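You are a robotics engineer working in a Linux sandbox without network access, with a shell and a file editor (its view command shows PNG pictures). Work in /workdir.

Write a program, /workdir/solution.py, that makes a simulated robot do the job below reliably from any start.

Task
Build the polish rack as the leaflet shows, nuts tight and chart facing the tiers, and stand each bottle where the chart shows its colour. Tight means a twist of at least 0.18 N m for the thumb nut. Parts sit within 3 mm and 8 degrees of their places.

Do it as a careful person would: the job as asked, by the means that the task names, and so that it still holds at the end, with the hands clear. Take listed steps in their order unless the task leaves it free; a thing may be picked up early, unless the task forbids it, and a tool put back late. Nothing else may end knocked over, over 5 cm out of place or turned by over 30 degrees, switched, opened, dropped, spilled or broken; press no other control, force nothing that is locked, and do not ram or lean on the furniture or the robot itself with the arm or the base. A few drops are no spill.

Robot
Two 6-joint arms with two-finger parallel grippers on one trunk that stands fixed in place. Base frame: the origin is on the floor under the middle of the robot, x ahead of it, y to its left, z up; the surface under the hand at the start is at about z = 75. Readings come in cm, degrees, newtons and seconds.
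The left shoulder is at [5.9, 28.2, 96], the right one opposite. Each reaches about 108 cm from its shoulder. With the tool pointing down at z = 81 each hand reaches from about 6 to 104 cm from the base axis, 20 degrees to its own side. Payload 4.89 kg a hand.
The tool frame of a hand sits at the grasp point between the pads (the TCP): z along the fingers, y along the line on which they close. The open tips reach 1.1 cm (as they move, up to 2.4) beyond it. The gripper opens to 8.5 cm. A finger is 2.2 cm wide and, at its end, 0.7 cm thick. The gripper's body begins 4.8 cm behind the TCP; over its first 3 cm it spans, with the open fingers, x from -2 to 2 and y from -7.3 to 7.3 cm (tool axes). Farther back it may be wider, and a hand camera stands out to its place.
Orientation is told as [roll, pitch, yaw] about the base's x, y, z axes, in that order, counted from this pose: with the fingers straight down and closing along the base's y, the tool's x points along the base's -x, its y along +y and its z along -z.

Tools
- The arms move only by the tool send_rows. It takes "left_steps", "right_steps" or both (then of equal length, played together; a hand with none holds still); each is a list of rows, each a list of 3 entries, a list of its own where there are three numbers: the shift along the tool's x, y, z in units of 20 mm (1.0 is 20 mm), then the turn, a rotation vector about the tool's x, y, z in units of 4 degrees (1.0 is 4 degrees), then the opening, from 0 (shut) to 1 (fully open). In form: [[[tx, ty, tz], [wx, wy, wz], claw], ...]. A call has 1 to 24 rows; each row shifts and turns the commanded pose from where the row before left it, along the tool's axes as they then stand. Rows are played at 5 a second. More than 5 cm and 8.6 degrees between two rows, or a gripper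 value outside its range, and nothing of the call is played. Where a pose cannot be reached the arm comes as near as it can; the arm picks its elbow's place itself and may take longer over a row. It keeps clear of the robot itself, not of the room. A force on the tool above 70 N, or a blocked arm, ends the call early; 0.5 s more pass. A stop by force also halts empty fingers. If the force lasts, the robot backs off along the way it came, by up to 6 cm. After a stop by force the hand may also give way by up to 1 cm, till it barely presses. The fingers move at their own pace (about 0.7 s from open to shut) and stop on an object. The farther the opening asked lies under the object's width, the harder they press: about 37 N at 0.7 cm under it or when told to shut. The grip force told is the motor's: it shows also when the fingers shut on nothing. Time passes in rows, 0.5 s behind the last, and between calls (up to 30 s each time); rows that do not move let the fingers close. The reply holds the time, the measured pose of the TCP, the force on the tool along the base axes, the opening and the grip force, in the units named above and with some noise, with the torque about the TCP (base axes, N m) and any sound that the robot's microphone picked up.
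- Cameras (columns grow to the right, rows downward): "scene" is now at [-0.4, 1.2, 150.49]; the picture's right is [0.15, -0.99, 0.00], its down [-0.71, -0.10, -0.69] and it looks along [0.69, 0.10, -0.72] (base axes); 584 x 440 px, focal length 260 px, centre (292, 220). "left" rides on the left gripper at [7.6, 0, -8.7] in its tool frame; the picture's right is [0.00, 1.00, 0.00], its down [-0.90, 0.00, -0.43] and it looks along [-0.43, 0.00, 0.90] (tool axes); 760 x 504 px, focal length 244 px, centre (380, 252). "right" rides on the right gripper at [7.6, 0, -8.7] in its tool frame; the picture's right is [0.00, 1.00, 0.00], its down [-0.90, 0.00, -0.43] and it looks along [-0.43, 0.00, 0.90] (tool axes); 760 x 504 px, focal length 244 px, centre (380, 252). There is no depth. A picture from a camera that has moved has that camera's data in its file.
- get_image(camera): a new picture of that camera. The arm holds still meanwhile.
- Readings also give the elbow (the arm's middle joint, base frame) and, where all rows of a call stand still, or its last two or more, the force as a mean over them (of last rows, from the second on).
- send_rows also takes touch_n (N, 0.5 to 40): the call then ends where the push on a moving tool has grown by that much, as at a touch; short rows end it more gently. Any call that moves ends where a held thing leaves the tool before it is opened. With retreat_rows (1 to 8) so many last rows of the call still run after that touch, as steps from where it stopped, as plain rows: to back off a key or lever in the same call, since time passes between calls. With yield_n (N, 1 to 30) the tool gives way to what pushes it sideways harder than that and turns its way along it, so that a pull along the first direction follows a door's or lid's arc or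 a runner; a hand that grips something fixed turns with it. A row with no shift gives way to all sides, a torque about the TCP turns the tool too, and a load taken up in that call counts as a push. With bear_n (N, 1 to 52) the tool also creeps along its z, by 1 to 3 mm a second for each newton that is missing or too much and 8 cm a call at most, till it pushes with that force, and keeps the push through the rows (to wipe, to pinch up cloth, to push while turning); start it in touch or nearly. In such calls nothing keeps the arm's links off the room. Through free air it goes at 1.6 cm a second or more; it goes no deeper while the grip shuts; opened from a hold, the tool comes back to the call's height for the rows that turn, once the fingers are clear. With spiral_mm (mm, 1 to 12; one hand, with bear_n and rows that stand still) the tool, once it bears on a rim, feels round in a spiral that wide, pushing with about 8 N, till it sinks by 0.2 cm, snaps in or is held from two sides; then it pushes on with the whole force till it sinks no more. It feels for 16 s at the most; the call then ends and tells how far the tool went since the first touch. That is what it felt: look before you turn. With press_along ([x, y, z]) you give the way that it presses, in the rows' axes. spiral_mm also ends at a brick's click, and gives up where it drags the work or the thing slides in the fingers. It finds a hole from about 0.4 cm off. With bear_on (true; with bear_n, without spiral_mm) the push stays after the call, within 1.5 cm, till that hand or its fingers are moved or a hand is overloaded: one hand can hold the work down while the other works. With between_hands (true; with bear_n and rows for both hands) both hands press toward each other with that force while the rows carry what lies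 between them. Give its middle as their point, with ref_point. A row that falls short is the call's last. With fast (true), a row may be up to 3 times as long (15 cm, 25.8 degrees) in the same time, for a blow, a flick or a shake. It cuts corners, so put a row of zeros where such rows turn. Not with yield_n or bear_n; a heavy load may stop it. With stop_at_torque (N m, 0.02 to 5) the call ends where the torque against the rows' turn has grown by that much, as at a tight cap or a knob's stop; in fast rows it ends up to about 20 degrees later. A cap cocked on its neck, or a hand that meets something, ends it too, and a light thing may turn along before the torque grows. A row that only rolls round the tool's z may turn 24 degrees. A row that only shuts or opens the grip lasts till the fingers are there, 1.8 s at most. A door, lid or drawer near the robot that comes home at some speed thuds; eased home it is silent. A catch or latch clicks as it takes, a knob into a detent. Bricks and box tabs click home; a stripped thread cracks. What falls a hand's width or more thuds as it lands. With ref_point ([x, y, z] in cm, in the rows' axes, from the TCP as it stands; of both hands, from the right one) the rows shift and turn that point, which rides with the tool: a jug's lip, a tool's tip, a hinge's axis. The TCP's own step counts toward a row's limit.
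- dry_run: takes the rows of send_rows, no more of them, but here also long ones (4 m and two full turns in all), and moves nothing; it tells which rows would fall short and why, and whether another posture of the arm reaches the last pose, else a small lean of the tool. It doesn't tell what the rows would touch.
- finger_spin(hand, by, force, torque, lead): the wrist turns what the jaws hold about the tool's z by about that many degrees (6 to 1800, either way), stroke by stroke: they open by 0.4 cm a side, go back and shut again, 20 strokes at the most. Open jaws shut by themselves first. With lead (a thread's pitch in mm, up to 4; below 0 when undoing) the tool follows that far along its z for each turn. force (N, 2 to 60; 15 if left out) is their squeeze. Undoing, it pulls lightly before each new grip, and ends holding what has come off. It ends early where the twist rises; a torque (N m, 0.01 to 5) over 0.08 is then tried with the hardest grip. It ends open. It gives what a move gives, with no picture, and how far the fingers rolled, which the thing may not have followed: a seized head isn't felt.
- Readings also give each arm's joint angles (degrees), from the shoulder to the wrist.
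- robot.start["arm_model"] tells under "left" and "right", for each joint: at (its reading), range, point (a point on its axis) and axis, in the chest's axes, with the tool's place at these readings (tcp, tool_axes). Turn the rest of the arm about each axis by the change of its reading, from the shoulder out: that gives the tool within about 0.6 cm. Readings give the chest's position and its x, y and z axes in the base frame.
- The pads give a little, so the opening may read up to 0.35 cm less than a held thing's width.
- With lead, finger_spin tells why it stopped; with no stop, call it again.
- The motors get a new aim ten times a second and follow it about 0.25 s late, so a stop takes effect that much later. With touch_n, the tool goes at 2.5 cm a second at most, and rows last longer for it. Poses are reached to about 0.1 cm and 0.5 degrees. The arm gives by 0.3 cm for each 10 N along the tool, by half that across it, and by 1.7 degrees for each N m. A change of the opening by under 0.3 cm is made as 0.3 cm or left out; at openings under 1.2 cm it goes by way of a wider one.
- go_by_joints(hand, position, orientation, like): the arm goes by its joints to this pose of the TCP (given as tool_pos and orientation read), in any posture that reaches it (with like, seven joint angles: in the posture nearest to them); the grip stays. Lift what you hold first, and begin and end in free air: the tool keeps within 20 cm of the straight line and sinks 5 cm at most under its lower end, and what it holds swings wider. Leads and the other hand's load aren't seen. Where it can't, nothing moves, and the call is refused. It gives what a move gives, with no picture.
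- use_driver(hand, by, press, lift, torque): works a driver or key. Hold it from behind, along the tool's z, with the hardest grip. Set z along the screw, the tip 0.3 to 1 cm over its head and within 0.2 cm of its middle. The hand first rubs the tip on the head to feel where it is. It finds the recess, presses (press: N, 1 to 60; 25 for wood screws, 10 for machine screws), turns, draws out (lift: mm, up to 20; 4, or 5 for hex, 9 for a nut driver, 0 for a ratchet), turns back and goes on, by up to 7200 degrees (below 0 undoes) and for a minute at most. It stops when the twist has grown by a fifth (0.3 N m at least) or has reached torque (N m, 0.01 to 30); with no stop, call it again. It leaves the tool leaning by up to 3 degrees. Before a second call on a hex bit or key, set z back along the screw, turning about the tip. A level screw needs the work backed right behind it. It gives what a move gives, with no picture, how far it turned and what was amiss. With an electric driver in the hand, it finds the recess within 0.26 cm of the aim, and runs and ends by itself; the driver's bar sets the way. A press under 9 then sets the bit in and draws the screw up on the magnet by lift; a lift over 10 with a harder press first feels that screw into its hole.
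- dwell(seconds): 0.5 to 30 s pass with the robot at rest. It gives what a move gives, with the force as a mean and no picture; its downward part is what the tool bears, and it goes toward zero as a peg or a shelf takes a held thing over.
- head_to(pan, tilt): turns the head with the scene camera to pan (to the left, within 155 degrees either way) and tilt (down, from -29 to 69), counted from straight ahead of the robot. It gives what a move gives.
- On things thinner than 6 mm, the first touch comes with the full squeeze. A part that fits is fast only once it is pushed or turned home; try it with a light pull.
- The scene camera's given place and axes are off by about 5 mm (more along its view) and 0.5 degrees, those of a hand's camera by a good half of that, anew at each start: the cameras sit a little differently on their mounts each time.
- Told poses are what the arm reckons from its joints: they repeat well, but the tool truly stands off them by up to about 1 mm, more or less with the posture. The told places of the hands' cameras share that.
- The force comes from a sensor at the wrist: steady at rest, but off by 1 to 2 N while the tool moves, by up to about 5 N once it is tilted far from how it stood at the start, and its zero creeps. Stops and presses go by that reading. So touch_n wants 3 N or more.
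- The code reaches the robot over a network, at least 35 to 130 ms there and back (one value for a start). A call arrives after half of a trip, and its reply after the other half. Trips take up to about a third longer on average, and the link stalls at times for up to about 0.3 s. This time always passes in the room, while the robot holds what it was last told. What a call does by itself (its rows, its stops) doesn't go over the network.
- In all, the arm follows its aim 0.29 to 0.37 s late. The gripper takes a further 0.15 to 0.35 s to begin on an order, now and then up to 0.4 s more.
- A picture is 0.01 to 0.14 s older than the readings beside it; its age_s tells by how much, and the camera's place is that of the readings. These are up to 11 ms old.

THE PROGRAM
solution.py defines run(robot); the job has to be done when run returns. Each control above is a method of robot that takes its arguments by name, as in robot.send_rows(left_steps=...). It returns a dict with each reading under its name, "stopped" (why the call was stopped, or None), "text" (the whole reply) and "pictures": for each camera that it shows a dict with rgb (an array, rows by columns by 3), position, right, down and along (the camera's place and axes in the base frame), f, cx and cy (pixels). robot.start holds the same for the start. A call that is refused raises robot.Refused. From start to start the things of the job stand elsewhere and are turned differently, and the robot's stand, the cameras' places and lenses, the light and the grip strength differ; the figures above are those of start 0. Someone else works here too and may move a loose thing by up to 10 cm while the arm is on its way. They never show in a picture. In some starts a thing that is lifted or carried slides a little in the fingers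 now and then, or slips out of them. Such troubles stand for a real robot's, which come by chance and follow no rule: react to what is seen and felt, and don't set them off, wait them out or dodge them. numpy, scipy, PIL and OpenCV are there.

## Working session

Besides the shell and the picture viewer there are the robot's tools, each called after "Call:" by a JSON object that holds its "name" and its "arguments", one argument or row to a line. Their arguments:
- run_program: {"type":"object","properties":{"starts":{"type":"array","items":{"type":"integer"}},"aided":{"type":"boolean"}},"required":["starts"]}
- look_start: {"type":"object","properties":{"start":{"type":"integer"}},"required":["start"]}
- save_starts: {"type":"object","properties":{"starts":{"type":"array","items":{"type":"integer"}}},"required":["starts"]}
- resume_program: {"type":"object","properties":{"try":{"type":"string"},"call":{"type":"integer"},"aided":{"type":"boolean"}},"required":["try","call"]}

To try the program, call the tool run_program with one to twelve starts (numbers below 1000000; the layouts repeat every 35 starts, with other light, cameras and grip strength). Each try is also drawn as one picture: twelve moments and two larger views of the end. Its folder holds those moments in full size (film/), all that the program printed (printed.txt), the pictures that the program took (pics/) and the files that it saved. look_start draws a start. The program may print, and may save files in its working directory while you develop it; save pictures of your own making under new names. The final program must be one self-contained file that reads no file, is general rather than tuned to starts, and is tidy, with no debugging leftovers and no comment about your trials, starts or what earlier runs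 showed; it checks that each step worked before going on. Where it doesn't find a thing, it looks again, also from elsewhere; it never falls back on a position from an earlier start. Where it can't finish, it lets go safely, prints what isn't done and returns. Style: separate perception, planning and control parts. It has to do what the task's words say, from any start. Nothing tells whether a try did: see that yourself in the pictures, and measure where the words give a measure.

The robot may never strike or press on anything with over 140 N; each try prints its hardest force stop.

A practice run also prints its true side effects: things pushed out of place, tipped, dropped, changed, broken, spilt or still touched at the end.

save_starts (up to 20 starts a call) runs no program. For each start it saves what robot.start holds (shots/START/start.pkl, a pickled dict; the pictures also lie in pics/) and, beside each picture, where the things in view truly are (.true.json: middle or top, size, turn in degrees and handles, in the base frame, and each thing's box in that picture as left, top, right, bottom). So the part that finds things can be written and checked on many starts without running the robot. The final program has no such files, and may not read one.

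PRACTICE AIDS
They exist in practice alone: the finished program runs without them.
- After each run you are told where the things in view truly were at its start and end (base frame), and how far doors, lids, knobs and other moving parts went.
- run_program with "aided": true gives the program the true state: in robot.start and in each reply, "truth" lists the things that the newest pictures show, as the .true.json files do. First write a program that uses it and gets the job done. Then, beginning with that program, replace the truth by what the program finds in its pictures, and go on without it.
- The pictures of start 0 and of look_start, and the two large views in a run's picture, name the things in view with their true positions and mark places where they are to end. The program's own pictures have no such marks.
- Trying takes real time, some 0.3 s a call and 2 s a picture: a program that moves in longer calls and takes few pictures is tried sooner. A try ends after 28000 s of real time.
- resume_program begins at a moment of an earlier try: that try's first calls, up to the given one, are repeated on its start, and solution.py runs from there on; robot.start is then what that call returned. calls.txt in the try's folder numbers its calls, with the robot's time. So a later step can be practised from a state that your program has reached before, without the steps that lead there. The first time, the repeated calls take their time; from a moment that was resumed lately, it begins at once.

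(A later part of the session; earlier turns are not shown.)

```bash
cd /workdir && ls -la . dev runs && cat dev/p1_geometry.py dev/p2_models.py
```

```text
.:
total 92
drwxr-xr-x  8 agent agent  4096 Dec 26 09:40 .
drwxr-xr-x 22 root  root   4096 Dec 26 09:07 ..
drwxr-xr-x  2 agent agent  4096 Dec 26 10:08 dev
-rw-r--r--  1 agent agent  3818 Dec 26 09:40 devlib.py
drwxr-xr-x  2 agent agent  4096 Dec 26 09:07 pics
drwxr-xr-x  9 agent agent  4096 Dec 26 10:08 runs
drwxr-xr-x 37 agent agent  4096 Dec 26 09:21 shots
-rw-r--r--  1 agent agent 40827 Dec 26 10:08 solution.py
drwxr-xr-x  3 agent agent  4096 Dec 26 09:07 start0
drwxr-xr-x  2 agent agent  4096 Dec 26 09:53 tmp
-rw-r--r--  1 agent agent  2436 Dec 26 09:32 tools_ba.py
-rw-r--r--  1 agent agent   620 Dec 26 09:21 tools_mont.py
-rw-r--r--  1 agent agent  1463 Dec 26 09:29 tools_v.py

dev:
total 96
drwxr-xr-x 2 agent agent  4096 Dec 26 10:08 .
drwxr-xr-x 8 agent agent  4096 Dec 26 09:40 ..
-rw-r--r-- 1 agent agent  1374 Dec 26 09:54 armmodel.py
-rw-r--r-- 1 agent agent  1030 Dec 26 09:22 e1.py
-rw-r--r-- 1 agent agent  1162 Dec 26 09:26 e2.py
-rw-r--r-- 1 agent agent   968 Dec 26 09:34 e3.py
-rw-r--r-- 1 agent agent  4661 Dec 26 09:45 e4.py
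-rw-r--r-- 1 agent agent  3909 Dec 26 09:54 e5.py
-rw-r--r-- 1 agent agent  1641 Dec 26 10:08 e6.py
-rw-r--r-- 1 agent agent  1089 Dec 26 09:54 ecommon.py
-rw-r--r-- 1 agent agent  2709 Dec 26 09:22 lib0.py
-rw-r--r-- 1 agent agent  2978 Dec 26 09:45 p1_geometry.py
-rw-r--r-- 1 agent agent 10430 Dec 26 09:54 p2_models.py
-rw-r--r-- 1 agent agent 11443 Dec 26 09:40 p3_fit.py
-rw-r--r-- 1 agent agent  8216 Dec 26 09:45 p5_planning.py
-rw-r--r-- 1 agent agent  3505 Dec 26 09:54 p6_control.py
-rw-r--r-- 1 agent agent  1525 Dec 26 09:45 tape.py

runs:
total 36
drwxr-xr-x 9 agent agent 4096 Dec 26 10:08 .
drwxr-xr-x 8 agent agent 4096 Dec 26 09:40 ..
drwxr-xr-x 4 agent agent 4096 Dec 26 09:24 003_start0
drwxr-xr-x 3 agent agent 4096 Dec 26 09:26 004_start1
drwxr-xr-x 4 agent agent 4096 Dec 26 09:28 005_start0
drwxr-xr-x 4 agent agent 4096 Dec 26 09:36 006_start0
drwxr-xr-x 4 agent agent 4096 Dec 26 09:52 007_start0
drwxr-xr-x 4 agent agent 4096 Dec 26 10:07 008_start0
drwxr-xr-x 4 agent agent 4096 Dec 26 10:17 009_start0
"""Builds the polish rack and stands the bottles in it as its colour chart shows.

Lengths are in cm and poses are 4 x 4 matrices. The file has five parts:
geometry and part models, perception, planning, control, and the job itself.
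"""
import functools
import itertools
from dataclasses import dataclass

import cv2
import numpy as np
from scipy import ndimage
from scipy.spatial.transform import Rotation

# =============================================================================
# Geometry
# =============================================================================

X, Y, Z = np.eye(3)
POINTING_DOWN = np.diag([-1.0, 1.0, -1.0, 1.0])


def unit(vector):
    vector = np.asarray(vector, float)
    return vector / np.maximum(np.linalg.norm(vector, axis=-1, keepdims=True), 1e-9)


def shift(x=0.0, y=0.0, z=0.0):
    pose = np.eye(4)
    pose[:3, 3] = x, y, z
    return pose


def turn(axis, degrees):
    pose = np.eye(4)
    pose[:3, :3] = Rotation.from_rotvec(unit(axis) * np.radians(degrees)).as_matrix()
    return pose


def pose_from_axes(position, x, y, z):
    pose = shift(*position)
    pose[:3, :3] = Rotation.from_matrix(np.column_stack([x, y, z])).as_matrix()
    return pose


def pose_along(position, z, x_hint):
    """A pose with the given z axis, whose x axis lies as near to the hint as it can."""
    z = unit(z)
    y = unit(np.cross(z, x_hint))
    return pose_from_axes(position, np.cross(y, z), y, z)


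def level_pose(position, yaw):
    return shift(*position) @ turn(Z, yaw)


def pose_from_step(step):
    """A pose from three shifts and a rotation vector in radians."""
    pose = shift(*step[:3])
    pose[:3, :3] = Rotation.from_rotvec(step[3:]).as_matrix()
    return pose


def step_between(first, second):
    """The shift and rotation vector that lead from one pose to another, in the axes of the first."""
    change = inverse(first) @ second
    return np.r_[change[:3, 3], Rotation.from_matrix(change[:3, :3]).as_rotvec()]


def inverse(pose):
    result = np.eye(4)
    result[:3, :3] = pose[:3, :3].T
    result[:3, 3] = -pose[:3, :3].T @ pose[:3, 3]
    return result


def transform(pose, points):
    return np.asarray(points, float) @ pose[:3, :3].T + pose[:3, 3]


def place_of(pose):
    return pose[:3, 3].copy()


def yaw_of(pose):
    return float(np.degrees(np.arctan2(pose[1, 0], pose[0, 0])))


def angle_between(first, second):
    return float(np.degrees(np.arccos(np.clip(unit(first) @ unit(second), -1, 1))))


def tilt_of(pose):
    return angle_between(pose[:3, 2], Z)


def distance(first, second):
    return float(np.linalg.norm(first[:3, 3] - second[:3, 3]))


def turn_between(first, second):
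    return float(np.degrees(np.linalg.norm(step_between(first, second)[3:])))


def heading(yaw):
    return np.array([np.cos(np.radians(yaw)), np.sin(np.radians(yaw)), 0.0])


def wrapped(degrees):
    return (degrees + 180.0) % 360.0 - 180.0


def raised(pose, height):
    return shift(z=height) @ pose


# =============================================================================
# Models of the parts and of the hand
# =============================================================================
# In every part's own axes x runs to the back of the rack, y along its width, z up.

class Shape:
    """The solids of a part and the edges by which it shows in a picture."""

    SPACING = 0.3

    def __init__(self, name):
        self.name = name
        self.boxes = []
        self.lathes = []
        self.edges = np.zeros((0, 7, 3))

    def add_edge(self, points, tangents, face, other_face=None, brighter=False):
        """A face is (vector across it, its normal); `brighter` says the first face outshines its neighbour."""
        other_face = other_face or (np.zeros(3), np.zeros(3))
        columns = [points, tangents, *face, *other_face, np.full(3, float(brighter))]
        rows = np.stack([np.broadcast_to(column, np.shape(points)) for column in columns], axis=1)
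        self.edges = np.concatenate([self.edges, rows])

    def add_line(self, start, end, face, other_face=None, brighter=False):
        start, end = np.array(start, float), np.array(end, float)
        count = max(2, round(np.linalg.norm(end - start) / self.SPACING + 0.01))
        shares = (np.arange(count)[:, None] + 1) / (count + 1)
        self.add_edge(start + shares * (end - start), unit(end - start), face, other_face, brighter)

    def add_circle(self, centre, radius, count, normal=Z, brighter=True):
        first = unit(np.cross(Y, normal))
        angles = np.linspace(0, 2 * np.pi, count, endpoint=False)[:, None]
        outward = np.cos(angles) * first + np.sin(angles) * np.cross(normal, first)
        self.add_edge(centre + radius * outward, np.cross(normal, outward), (outward * 9, normal), brighter=brighter)

    def add_rim(self, corners, wall=None, brighter=False):
        """The rim of a level face, anticlockwise seen from above; clockwise, it is the rim of a slot."""
        corners = np.array(corners, float)
        for start, end in zip(corners, np.roll(corners, -1, axis=0)):
            inward = np.cross(Z, unit(end - start))
            wall_face = (-Z * wall, -inward) if wall else None
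            self.add_line(start, end, (inward * 2, Z), wall_face, brighter)

    def add_plate(self, outline, thickness_axis):
        """A plate with the given outline on its middle plane, anticlockwise seen from where the axis points."""
        outline = np.array(outline, float)
        half = np.array(thickness_axis) / 2
        normal = unit(half)
        for before, start, end in zip(np.roll(outline, 1, axis=0), outline, np.roll(outline, -1, axis=0)):
            inward = np.cross(normal, unit(end - start))
            for sign in (1, -1):
                self.add_line(start + sign * half, end + sign * half, (inward * 1.5, sign * normal), (-2 * sign * half, -inward))
            self.add_line(start - half, start + half, (end - start, -inward),
                          (before - start, -np.cross(normal, unit(start - before))))

    def add_box(self, low, high):
        self.boxes.append((np.array(low, float), np.array(high, float)))

    def add_lathe(self, x, y, profile):
        """An upright turned solid; the profile lists (height, radius)."""
        self.lathes.append((np.array([x, y, 0.0]), np.array(profile, float)))


def rectangle(half_x, half_y, z, y=0.0):
    return [(-half_x, y - half_y, z), (half_x, y - half_y, z), (half_x, y + half_y, z), (-half_x, y + half_y, z)]


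TABLE_Z = 75.0
TRAY_Z = 75.9
HALF_SPAN = 8.3
BASE_HALF = (8.8, 11.0)
BASE_HEIGHT = 1.6
SLOT_HALF = (6.05, 0.65)
SIDE_THICKNESS = 1.2
TONGUE_HALF, TONGUE_DEPTH = 6.0, 1.2
SIDE_HALF = 8.2
STEP_FRONTS = (-8.2, -3.6, 1.0, 5.6)
STEP_HEIGHTS = (1.5, 4.7, 7.9, 12.9)
PEG_XS = (-6.0, -1.4, 3.2)
PEG_RADIUS, PEG_HEIGHT = 0.4, 1.4
STUD_X, STUD_RADIUS, STUD_TOP = 6.9, 0.25, 15.1
TIER_HALF = (2.1, 9.5)
TIER_HEIGHT = 2.0
TIER_HOLE_RADIUS = 0.45
SOCKET_YS = (4.6, 0.0, -4.6)
SOCKET_RADIUS = 1.47
BAR_HALF = (1.3, 9.5)
BAR_HEIGHT = 0.8
BAR_HOLE_RADIUS = 0.33
PANEL_HALF = (0.3, 4.1)
CHART_HEIGHT = 10.5
DOT_YS = (2.6, 0.0, -2.6)
DOT_HEIGHTS = (3.4, 5.5, 7.6)
DOT_RADIUS = 0.9
NUT_RADIUS, NUT_HEIGHT, NUT_COLLAR, NUT_HOLE_RADIUS = 1.28, 1.9, 0.7, 0.29
BOTTLE_PROFILE = ((0.0, 1.23), (3.1, 1.37), (3.5, 1.33), (3.85, 1.05), (4.0, 0.86), (7.18, 0.785))
BOTTLE_HEIGHT, BOTTLE_RADIUS, CAP_RADIUS = 7.2, 1.4, 0.82


def base_shape():
    """Its origin is the middle of the top face."""
    shape = Shape("base")
    shape.add_box((-BASE_HALF[0], -BASE_HALF[1], -BASE_HEIGHT), (*BASE_HALF, 0))
    shape.add_rim(rectangle(*BASE_HALF, 0), wall=BASE_HEIGHT)
    for y in (-HALF_SPAN, HALF_SPAN):
        shape.add_rim(rectangle(*SLOT_HALF, 0, y)[::-1], brighter=True)
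    return shape


def side_shape():
    """Its origin is the middle of the tongue's root."""
    shape = Shape("side")
    half = SIDE_THICKNESS / 2
    outline = [(-SIDE_HALF, 0, 0), (SIDE_HALF, 0, 0)]
    backs = (*STEP_FRONTS[1:], SIDE_HALF)
    for front, back, height in list(zip(STEP_FRONTS, backs, STEP_HEIGHTS))[::-1]:
        outline += [(back, 0, height), (front, 0, height)]
        shape.add_box((front, -half, 0), (SIDE_HALF, half, height))
    shape.add_plate(outline, -Y * SIDE_THICKNESS)
    shape.add_box((-TONGUE_HALF, -half, -TONGUE_DEPTH), (TONGUE_HALF, half, 0.1))
    for x, z in zip(PEG_XS, STEP_HEIGHTS):
        shape.add_lathe(x, 0, [(z, PEG_RADIUS), (z + PEG_HEIGHT - 0.4, PEG_RADIUS), (z + PEG_HEIGHT, 0.22)])
    shape.add_box((STUD_X - STUD_RADIUS, -STUD_RADIUS, 0), (STUD_X + STUD_RADIUS, STUD_RADIUS, STUD_TOP))
    return shape


def tier_shape():
    """Its origin is the middle of the underside."""
    shape = Shape("tier")
    shape.add_box((-TIER_HALF[0], -TIER_HALF[1], 0), (*TIER_HALF, TIER_HEIGHT))
    shape.add_rim(rectangle(*TIER_HALF, TIER_HEIGHT), wall=TIER_HEIGHT, brighter=True)
    for y in (-HALF_SPAN, HALF_SPAN):
        shape.add_circle(np.array([0, y, TIER_HEIGHT]), TIER_HOLE_RADIUS, 24)
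    for y in SOCKET_YS:
        shape.add_circle(np.array([0, y, TIER_HEIGHT]), SOCKET_RADIUS, 36)
    return shape


def chart_shape():
    """Its origin is the middle of the bar's underside; the print faces along -x."""
    shape = Shape("chart")
    shape.add_box((-BAR_HALF[0], -BAR_HALF[1], 0), (*BAR_HALF, BAR_HEIGHT))
    shape.add_box((-PANEL_HALF[0], -PANEL_HALF[1], 0), (*PANEL_HALF, CHART_HEIGHT))
    shape.add_rim(rectangle(*BAR_HALF, BAR_HEIGHT), wall=BAR_HEIGHT, brighter=True)
    half = PANEL_HALF[1]
    shape.add_plate([(0, -half, 0.1), (0, half, 0.1), (0, half, CHART_HEIGHT), (0, -half, CHART_HEIGHT)],
                    X * 2 * PANEL_HALF[0])
    for y in (-HALF_SPAN, HALF_SPAN):
        shape.add_circle(np.array([0, y, BAR_HEIGHT]), BAR_HOLE_RADIUS, 28)
    for y, z in itertools.product(DOT_YS, DOT_HEIGHTS):
        shape.add_circle(np.array([-PANEL_HALF[0], y, z]), DOT_RADIUS, 16, normal=-X, brighter=False)
    return shape


def nut_shape():
    shape = Shape("nut")
    shape.add_lathe(0, 0, [(NUT_COLLAR, NUT_RADIUS), (NUT_HEIGHT, NUT_RADIUS)])
    shape.add_circle(Z * NUT_HEIGHT, NUT_HOLE_RADIUS, 32)
    return shape


def bottle_shape():
    shape = Shape("bottle")
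    shape.add_lathe(0, 0, BOTTLE_PROFILE)
    return shape


BASE, SIDE, TIER, CHART, NUT, BOTTLE = (make() for make in (
    base_shape, side_shape, tier_shape, chart_shape, nut_shape, bottle_shape))

FULL_OPENING = 8.5
CAMERA_IN_TOOL = pose_from_axes((7.63, 0, -8.76), Y, (-0.903, 0, -0.43), (-0.43, 0, 0.903))


def tip_reach(opening):
    """How far the finger tips stand beyond the TCP."""
    link = 5.7
    return 2.4 - 0.93 * (link - np.sqrt(link ** 2 - (opening / 2 - 0.5) ** 2))


def finger_blocks(opening):
    """The fingers and the palm as blocks; each is two rectangles (half x, inner y, outer y, z) in tool axes."""
    gap, tip, share = opening / 2, tip_reach(opening), opening / FULL_OPENING
    elbow_y, elbow_z = 6.4 + 1.4 * share - 0.9 * share ** 2, -6.4 - 2.7 * share
    one_side = [
        ((1.1, gap, gap + 0.72, tip), (1.1, gap, gap + 0.72, tip - 3.75)),
        ((0.8, gap, gap + 1.35, tip - 0.6), (0.8, gap, gap + 1.35, tip - 4.2)),
        ((1.5, gap + 0.15, gap + 1.5, tip - 3.9), (1.5, gap + 0.15, gap + 3.1, tip - 4.9)),
        ((1.8, gap + 0.1, gap + 1.6, tip - 4.6), (1.95, 0.6, 2.2, -8.0)),
        ((1.6, gap + 1.8, gap + 3.2, tip - 4.9), (1.6, elbow_y - 1.6, elbow_y, elbow_z)),
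        ((1.6, 3.0, elbow_y, elbow_z + 1.0), (1.6, 3.0, elbow_y, elbow_z - 0.6)),
        ((1.9, 0.0, 2.2, -4.8), (2.0, 0.0, 4.1, -7.8)),
        ((2.0, 0.0, 4.1, -7.8), (2.2, 0.0, 3.8, -10.3)),
    ]
    return [np.array([[(sx * half_x, sign * y, z) for sx in (-1, 1) for y in (inner, outer)]
                      for half_x, inner, outer, z in block])
            for block in one_side for sign in (1, -1)]


def block_points(block, spacing):
    """Points along the edges of a block that is given as two rectangles."""
    corners = np.reshape(block, (8, 3))
    points = []
    for first, second in itertools.combinations(range(8), 2):
        if first ^ second in (1, 2, 4):
            count = int(np.linalg.norm(corners[first] - corners[second]) / spacing) + 2
            points.append(np.linspace(corners[first], corners[second], count))
    return np.concatenate(points)


def box_points(low, high, spacing):
    return block_points(list(itertools.product(*zip(low, high))), spacing)


def ring_points(radius, z, count):
    angles = np.linspace(0, 2 * np.pi, count, endpoint=False)
    return np.column_stack([radius * np.cos(angles), radius * np.sin(angles), np.full(count, z)])


@functools.cache
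def hand_points(opening):
    """Points on the hand's surface, in tool axes."""
    blocks = finger_blocks(opening)
    return np.concatenate([
        *(block_points(block, 0.6) for block in blocks[:4]),
        *(block_points(block, 1.2) for block in blocks[4:]),
        *(ring_points(3.8, -z, 16) for z in (10.3, 12.5, 15, 18, 21)),
        box_points((-5.5, -1.5, -12.3), (-2.9, 1.5, -8.3), 1.2),
        box_points((6.3, -1.5, -11.7), (9.9, 1.5, -8.1), 1.2)])


@functools.cache
def surface_points(shape):
    """Points on a part's surface, in its own axes."""
    boxes = [box_points(low, high, 1.2) for low, high in shape.boxes]
    rings = [centre + ring_points(radius, z, 8) for centre, profile in shape.lathes for z, radius in profile]
    return np.concatenate(boxes + rings)
```

```bash
cd /workdir && cat dev/p3_fit.py
```

```text
# =============================================================================
# Perception: pictures, and fitting a part's edges to them
# =============================================================================

@dataclass(eq=False)
class Item:
    """A part and where it is."""
    shape: Shape
    pose: np.ndarray
    support: float = 0.0
    colour: str = ""

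    @property
    def place(self):
        return place_of(self.pose)


class Mount:
    """How far a camera truly sits from its stated place, in its own axes."""

    def __init__(self):
        self.error = np.eye(4)


class View:
    """A picture with its camera; for a hand's camera, also with what the fingers hide."""

    def __init__(self, picture, mount, tool=None, opening=FULL_OPENING):
        self.rgb = np.asarray(picture["rgb"], np.float32)
        self.mount = mount
        self.stated = pose_from_axes(picture["position"], picture["right"], picture["down"], picture["along"])
        self.focal = picture["f"]
        self.centre = np.array([picture["cx"], picture["cy"]]) - 0.5
        self.tool = tool
        self.open = np.zeros(self.rgb.shape[:2], np.uint8)
        self.open[3:-3, 3:-3] = 1
        if tool is not None:
            for block in finger_blocks(opening):
                self.hide(transform(tool, block.reshape(-1, 3)))

    @property
    def camera(self):
        return self.stated @ self.mount.error

    @property
    def eye(self):
        return place_of(self.camera)

    def project(self, points):
        """Pixels and depths of points."""
        local = transform(inverse(self.camera), points)
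        depth = local[..., 2]
        return self.centre + self.focal * local[..., :2] / np.maximum(depth, 0.5)[..., None], depth

    def rays(self, pixels):
        slopes = (np.asarray(pixels, float) - self.centre) / self.focal
        return unit(np.concatenate([slopes, np.ones_like(slopes[..., :1])], axis=-1) @ self.camera[:3, :3].T)

    def hide(self, points):
        hull = cv2.convexHull(np.round(self.project(points)[0]).astype(np.int32))
        cv2.fillConvexPoly(self.open, hull, 0)
        cv2.polylines(self.open, [hull], True, 0, 5)

    def sample(self, pixels, image=None, interpolation=cv2.INTER_LINEAR):
        image = self.rgb if image is None else image
        flat = np.asarray(pixels, np.float32).reshape(-1, 2)
        padded = np.zeros((len(flat) // 512 + 1, 512, 2), np.float32)
        padded.reshape(-1, 2)[:len(flat)] = flat
        values = cv2.remap(image, padded, None, interpolation, borderMode=cv2.BORDER_CONSTANT)
        return values.reshape(-1, *image.shape[2:])[:len(flat)].reshape(*np.shape(pixels)[:-1], *image.shape[2:])

    def shows(self, points):
        pixels, depth = self.project(points)
        return (self.sample(pixels, self.open, cv2.INTER_NEAREST) > 0) & (depth > 1)


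def hidden_by(item, eye, points, margin):
    """Which points the item's solids, grown by the margin, hide from the eye."""
    into_item = inverse(item.pose)
    start = transform(into_item, eye)
    span = transform(into_item, points) - start
    span[np.abs(span) < 1e-9] = 1e-9
    hidden = np.zeros(len(points), bool)
    for low, high in item.shape.boxes:
        first, second = (low - margin - start) / span, (high + margin - start) / span
        enter, leave = np.minimum(first, second).max(axis=1), np.maximum(first, second).min(axis=1)
        hidden |= (enter < leave) & (enter < 1) & (leave > 0)
    for centre, profile in item.shape.lathes:
        offset = (start - centre)[:2]
        closest = -(span[:, :2] @ offset) / (span[:, :2] ** 2).sum(axis=1)
        for (bottom, lower), (top, upper) in zip(profile, profile[1:]):
            first, second = (bottom - start[2]) / span[:, 2], (top + min(margin, 0) - start[2]) / span[:, 2]
            enter, leave = np.maximum(np.minimum(first, second), 0), np.minimum(np.maximum(first, second), 1)
            miss = np.linalg.norm(offset + span[:, :2] * np.clip(closest, enter, leave)[:, None], axis=1)
            hidden |= (enter < leave) & (miss < min(lower, upper) + margin)
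    return hidden


def lathe_outline(centre, profile, eye):
    """Edge rows for the outline of a turned solid as the eye sees it."""
    toward = (eye - centre) * (1, 1, 0)
    reach = max(np.linalg.norm(toward), 1e-6)
    front, across = toward / reach, np.cross(Z, toward / reach)
    rows = []
    for (bottom, lower), (top, upper) in zip(profile, profile[1:]):
        slope = (upper - lower) / (top - bottom)
        for share in np.arange(0.5, (count := max(1, round((top - bottom) / 0.22)))) / count:
            z, radius = bottom + share * (top - bottom), lower + share * (upper - lower)
            cosine = (radius + slope * (eye[2] - z)) / reach
            for sign in (1, -1) if abs(cosine) < 0.9 else ():
                outward = cosine * front + sign * np.sqrt(1 - cosine ** 2) * across
                rows.append((centre + radius * outward + z * Z, unit(Z + slope * outward), -outward))
    for (z, radius), whole in ((profile[0], False), (profile[-1], eye[2] > profile[-1, 0])):
        for angle in np.linspace(0, 2 * np.pi, int(10 + 20 * radius), endpoint=False) if radius > 0.5 else ():
            outward = np.cos(angle) * front + np.sin(angle) * across
            facing = np.cos(angle) * reach > radius
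            if whole or facing == ((z == profile[0, 0]) == (eye[2] > z)):
                rows.append((centre + radius * outward + z * Z, np.cross(Z, outward), -outward))
    edges = np.zeros((len(rows), 7, 3))
    edges[:, :3] = np.reshape(rows, (-1, 3, 3))
    return edges


def visible_edges(view, item, blockers=()):
    """The item's edge points that the view can show: their numbers, places, picture normals and known contrast."""
    eye = transform(inverse(item.pose), view.eye)
    edges = np.concatenate([item.shape.edges, *(lathe_outline(*lathe, eye) for lathe in item.shape.lathes)])
    points = transform(item.pose, edges[:, 0])
    pixels, _ = view.project(points)

    def picture_step(vectors):
        return (view.project(points + 0.01 * vectors @ item.pose[:3, :3].T)[0] - pixels) * 100

    along = picture_step(edges[:, 1])
    normals = unit(along[:, ::-1] * (1, -1))
    widths = [(picture_step(edges[:, column]) * normals).sum(axis=1) for column in (2, 4)]
    normals *= np.where(widths[0] < 0, -1, 1)[:, None]
    facing = [((eye - edges[:, 0]) * edges[:, column]).sum(axis=1) > 0 for column in (3, 5)]
    usable = view.shows(points) & (facing[0] | facing[1] | ~edges[:, 3].any(axis=1))
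    usable &= np.linalg.norm(along, axis=1) > 1.5
    for seen, width in zip(facing, widths):
        usable &= ~(seen & (np.abs(width) < 3.5) & (np.abs(width) > 0.4))
    usable &= ~hidden_by(item, view.eye, points, -0.06)
    for other in blockers:
        if other is not item:
            usable &= ~hidden_by(other, view.eye, points, 0.08)
    numbers = np.flatnonzero(usable)
    return numbers, points[numbers], normals[numbers], (edges[numbers, 6, 0] > 0) & facing[0][numbers]


def search_edges(view, pixels, normals, rising, reach, image=None):
    """Offset along each normal to the best edge within reach, and that edge's strength."""
    offsets = np.arange(-reach - 3, reach + 3.1, 0.5)
    lines = pixels[:, None] + offsets[None, :, None] * normals[:, None]
    sideways = normals[:, None, ::-1] * (1, -1)
    profile = sum(view.sample(lines + k * sideways, image, cv2.INTER_CUBIC) for k in (-0.8, 0, 0.8)) / 3
    slope = ndimage.gaussian_filter1d(profile.reshape(*lines.shape[:2], -1), 1.6, axis=1, order=1, mode="nearest") * 2
    strength = np.sqrt((slope ** 2).mean(axis=2))
    peak = np.zeros(strength.shape, bool)
    peak[:, 1:-1] = (strength[:, 1:-1] >= strength[:, :-2]) & (strength[:, 1:-1] > strength[:, 2:])
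    peak &= (np.abs(offsets) <= reach) & (~rising[:, None] | (slope.sum(axis=2) > 0))
    peak &= view.sample(lines, view.open, cv2.INTER_NEAREST) > 0
    merit = peak * strength * np.exp(-(offsets / reach) ** 2)
    rows, best = np.arange(len(pixels)), np.clip(merit.argmax(axis=1), 1, len(offsets) - 2)
    before, at, after = (strength[rows, best + k] for k in (-1, 0, 1))
    fraction = np.clip(0.5 * (before - after) / np.minimum(before - 2 * at + after, -1e-6), -1, 1)
    return offsets[best] + 0.5 * fraction, at * (merit.max(axis=1) > 0)


def freedom(x=1e3, y=1e3, z=1e3, roll=1e3, pitch=1e3, yaw=1e3):
    """How far (cm, degrees) a fit may be expected to move a part along and about its own axes."""
    return np.array([x, y, z, *np.radians([roll, pitch, yaw])])


FREE = freedom()
FLAT = freedom(z=0.004, roll=0.01, pitch=0.01)
LEVEL = freedom(roll=0.01, pitch=0.01)
MOUNT_FREEDOM = freedom(0.1, 0.1, 0.1, 0.2, 0.2, 0.2)
COARSE_TO_FINE = (9, 9, 6, 4, 3, 2, 2, 2)
FINE = (4, 3, 2, 2, 2)


def fit(items, views, freedoms, reaches=COARSE_TO_FINE, blockers=(), mount=None, images=None):
    """Moves the items (and the camera mount, if given) till their edges lie on those in the views.

    Each item's support becomes the share of its visible edges that were found.
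    """
    anchors = [item.pose.copy() for item in items]
    size = 6 * len(items) + 6
    stiffness = 1 / np.concatenate([*freedoms, MOUNT_FREEDOM]) ** 2
    for reach in reaches:
        normal_matrix, gradient = np.diag(stiffness), np.zeros(size)
        gradient[:-6] = np.concatenate([step_between(item.pose, anchor) for item, anchor in zip(items, anchors)])
        gradient[-6:] = step_between(mount.error, np.eye(4)) if mount else 0
        gradient *= stiffness
        for index, item in enumerate(items):
            found = total = 0
            columns = np.r_[6 * index:6 * index + 6, size - 6:size]
            for number, view in enumerate(views):
                _, points, normals, rising = visible_edges(view, item, [*items, *blockers])
                if len(points) < 6:
                    continue
                offsets, strength = search_edges(view, view.project(points)[0], normals, rising, reach,
                                                 images[number] if images else None)
                found += np.sum((strength > 2.5) & (np.abs(offsets) < 1.0))
                total += len(points)
                weights = np.clip((strength - 1.5) / 10, 0, 1) / (1 + (offsets / (0.2 * reach)) ** 2)
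                slopes = edge_slopes(view, item, points, normals)
                slopes[:, 6:] *= view.mount is mount
                normal_matrix[np.ix_(columns, columns)] += slopes.T @ (slopes * weights[:, None])
                gradient[columns] += slopes.T @ (weights * offsets)
            item.support = found / max(total, 30)
        steps = np.linalg.solve(normal_matrix, gradient).reshape(-1, 6)
        for item, step in zip(items, steps):
            item.pose = item.pose @ pose_from_step(step)
        if mount:
            mount.error = mount.error @ pose_from_step(steps[-1])


def edge_slopes(view, item, points, normals):
    """Pixels that each edge point moves along its normal per unit step of the item, and of the camera."""
    local = transform(inverse(view.camera), points)
    in_camera = np.column_stack([normals, -(normals * local[:, :2]).sum(axis=1) / local[:, 2]])
    in_camera *= view.focal / local[:, 2:]
    in_item = in_camera @ view.camera[:3, :3].T @ item.pose[:3, :3]
    lever = transform(inverse(item.pose), points)
    return np.column_stack([in_item, np.cross(lever, in_item), -in_camera, -np.cross(local, in_camera)])
```

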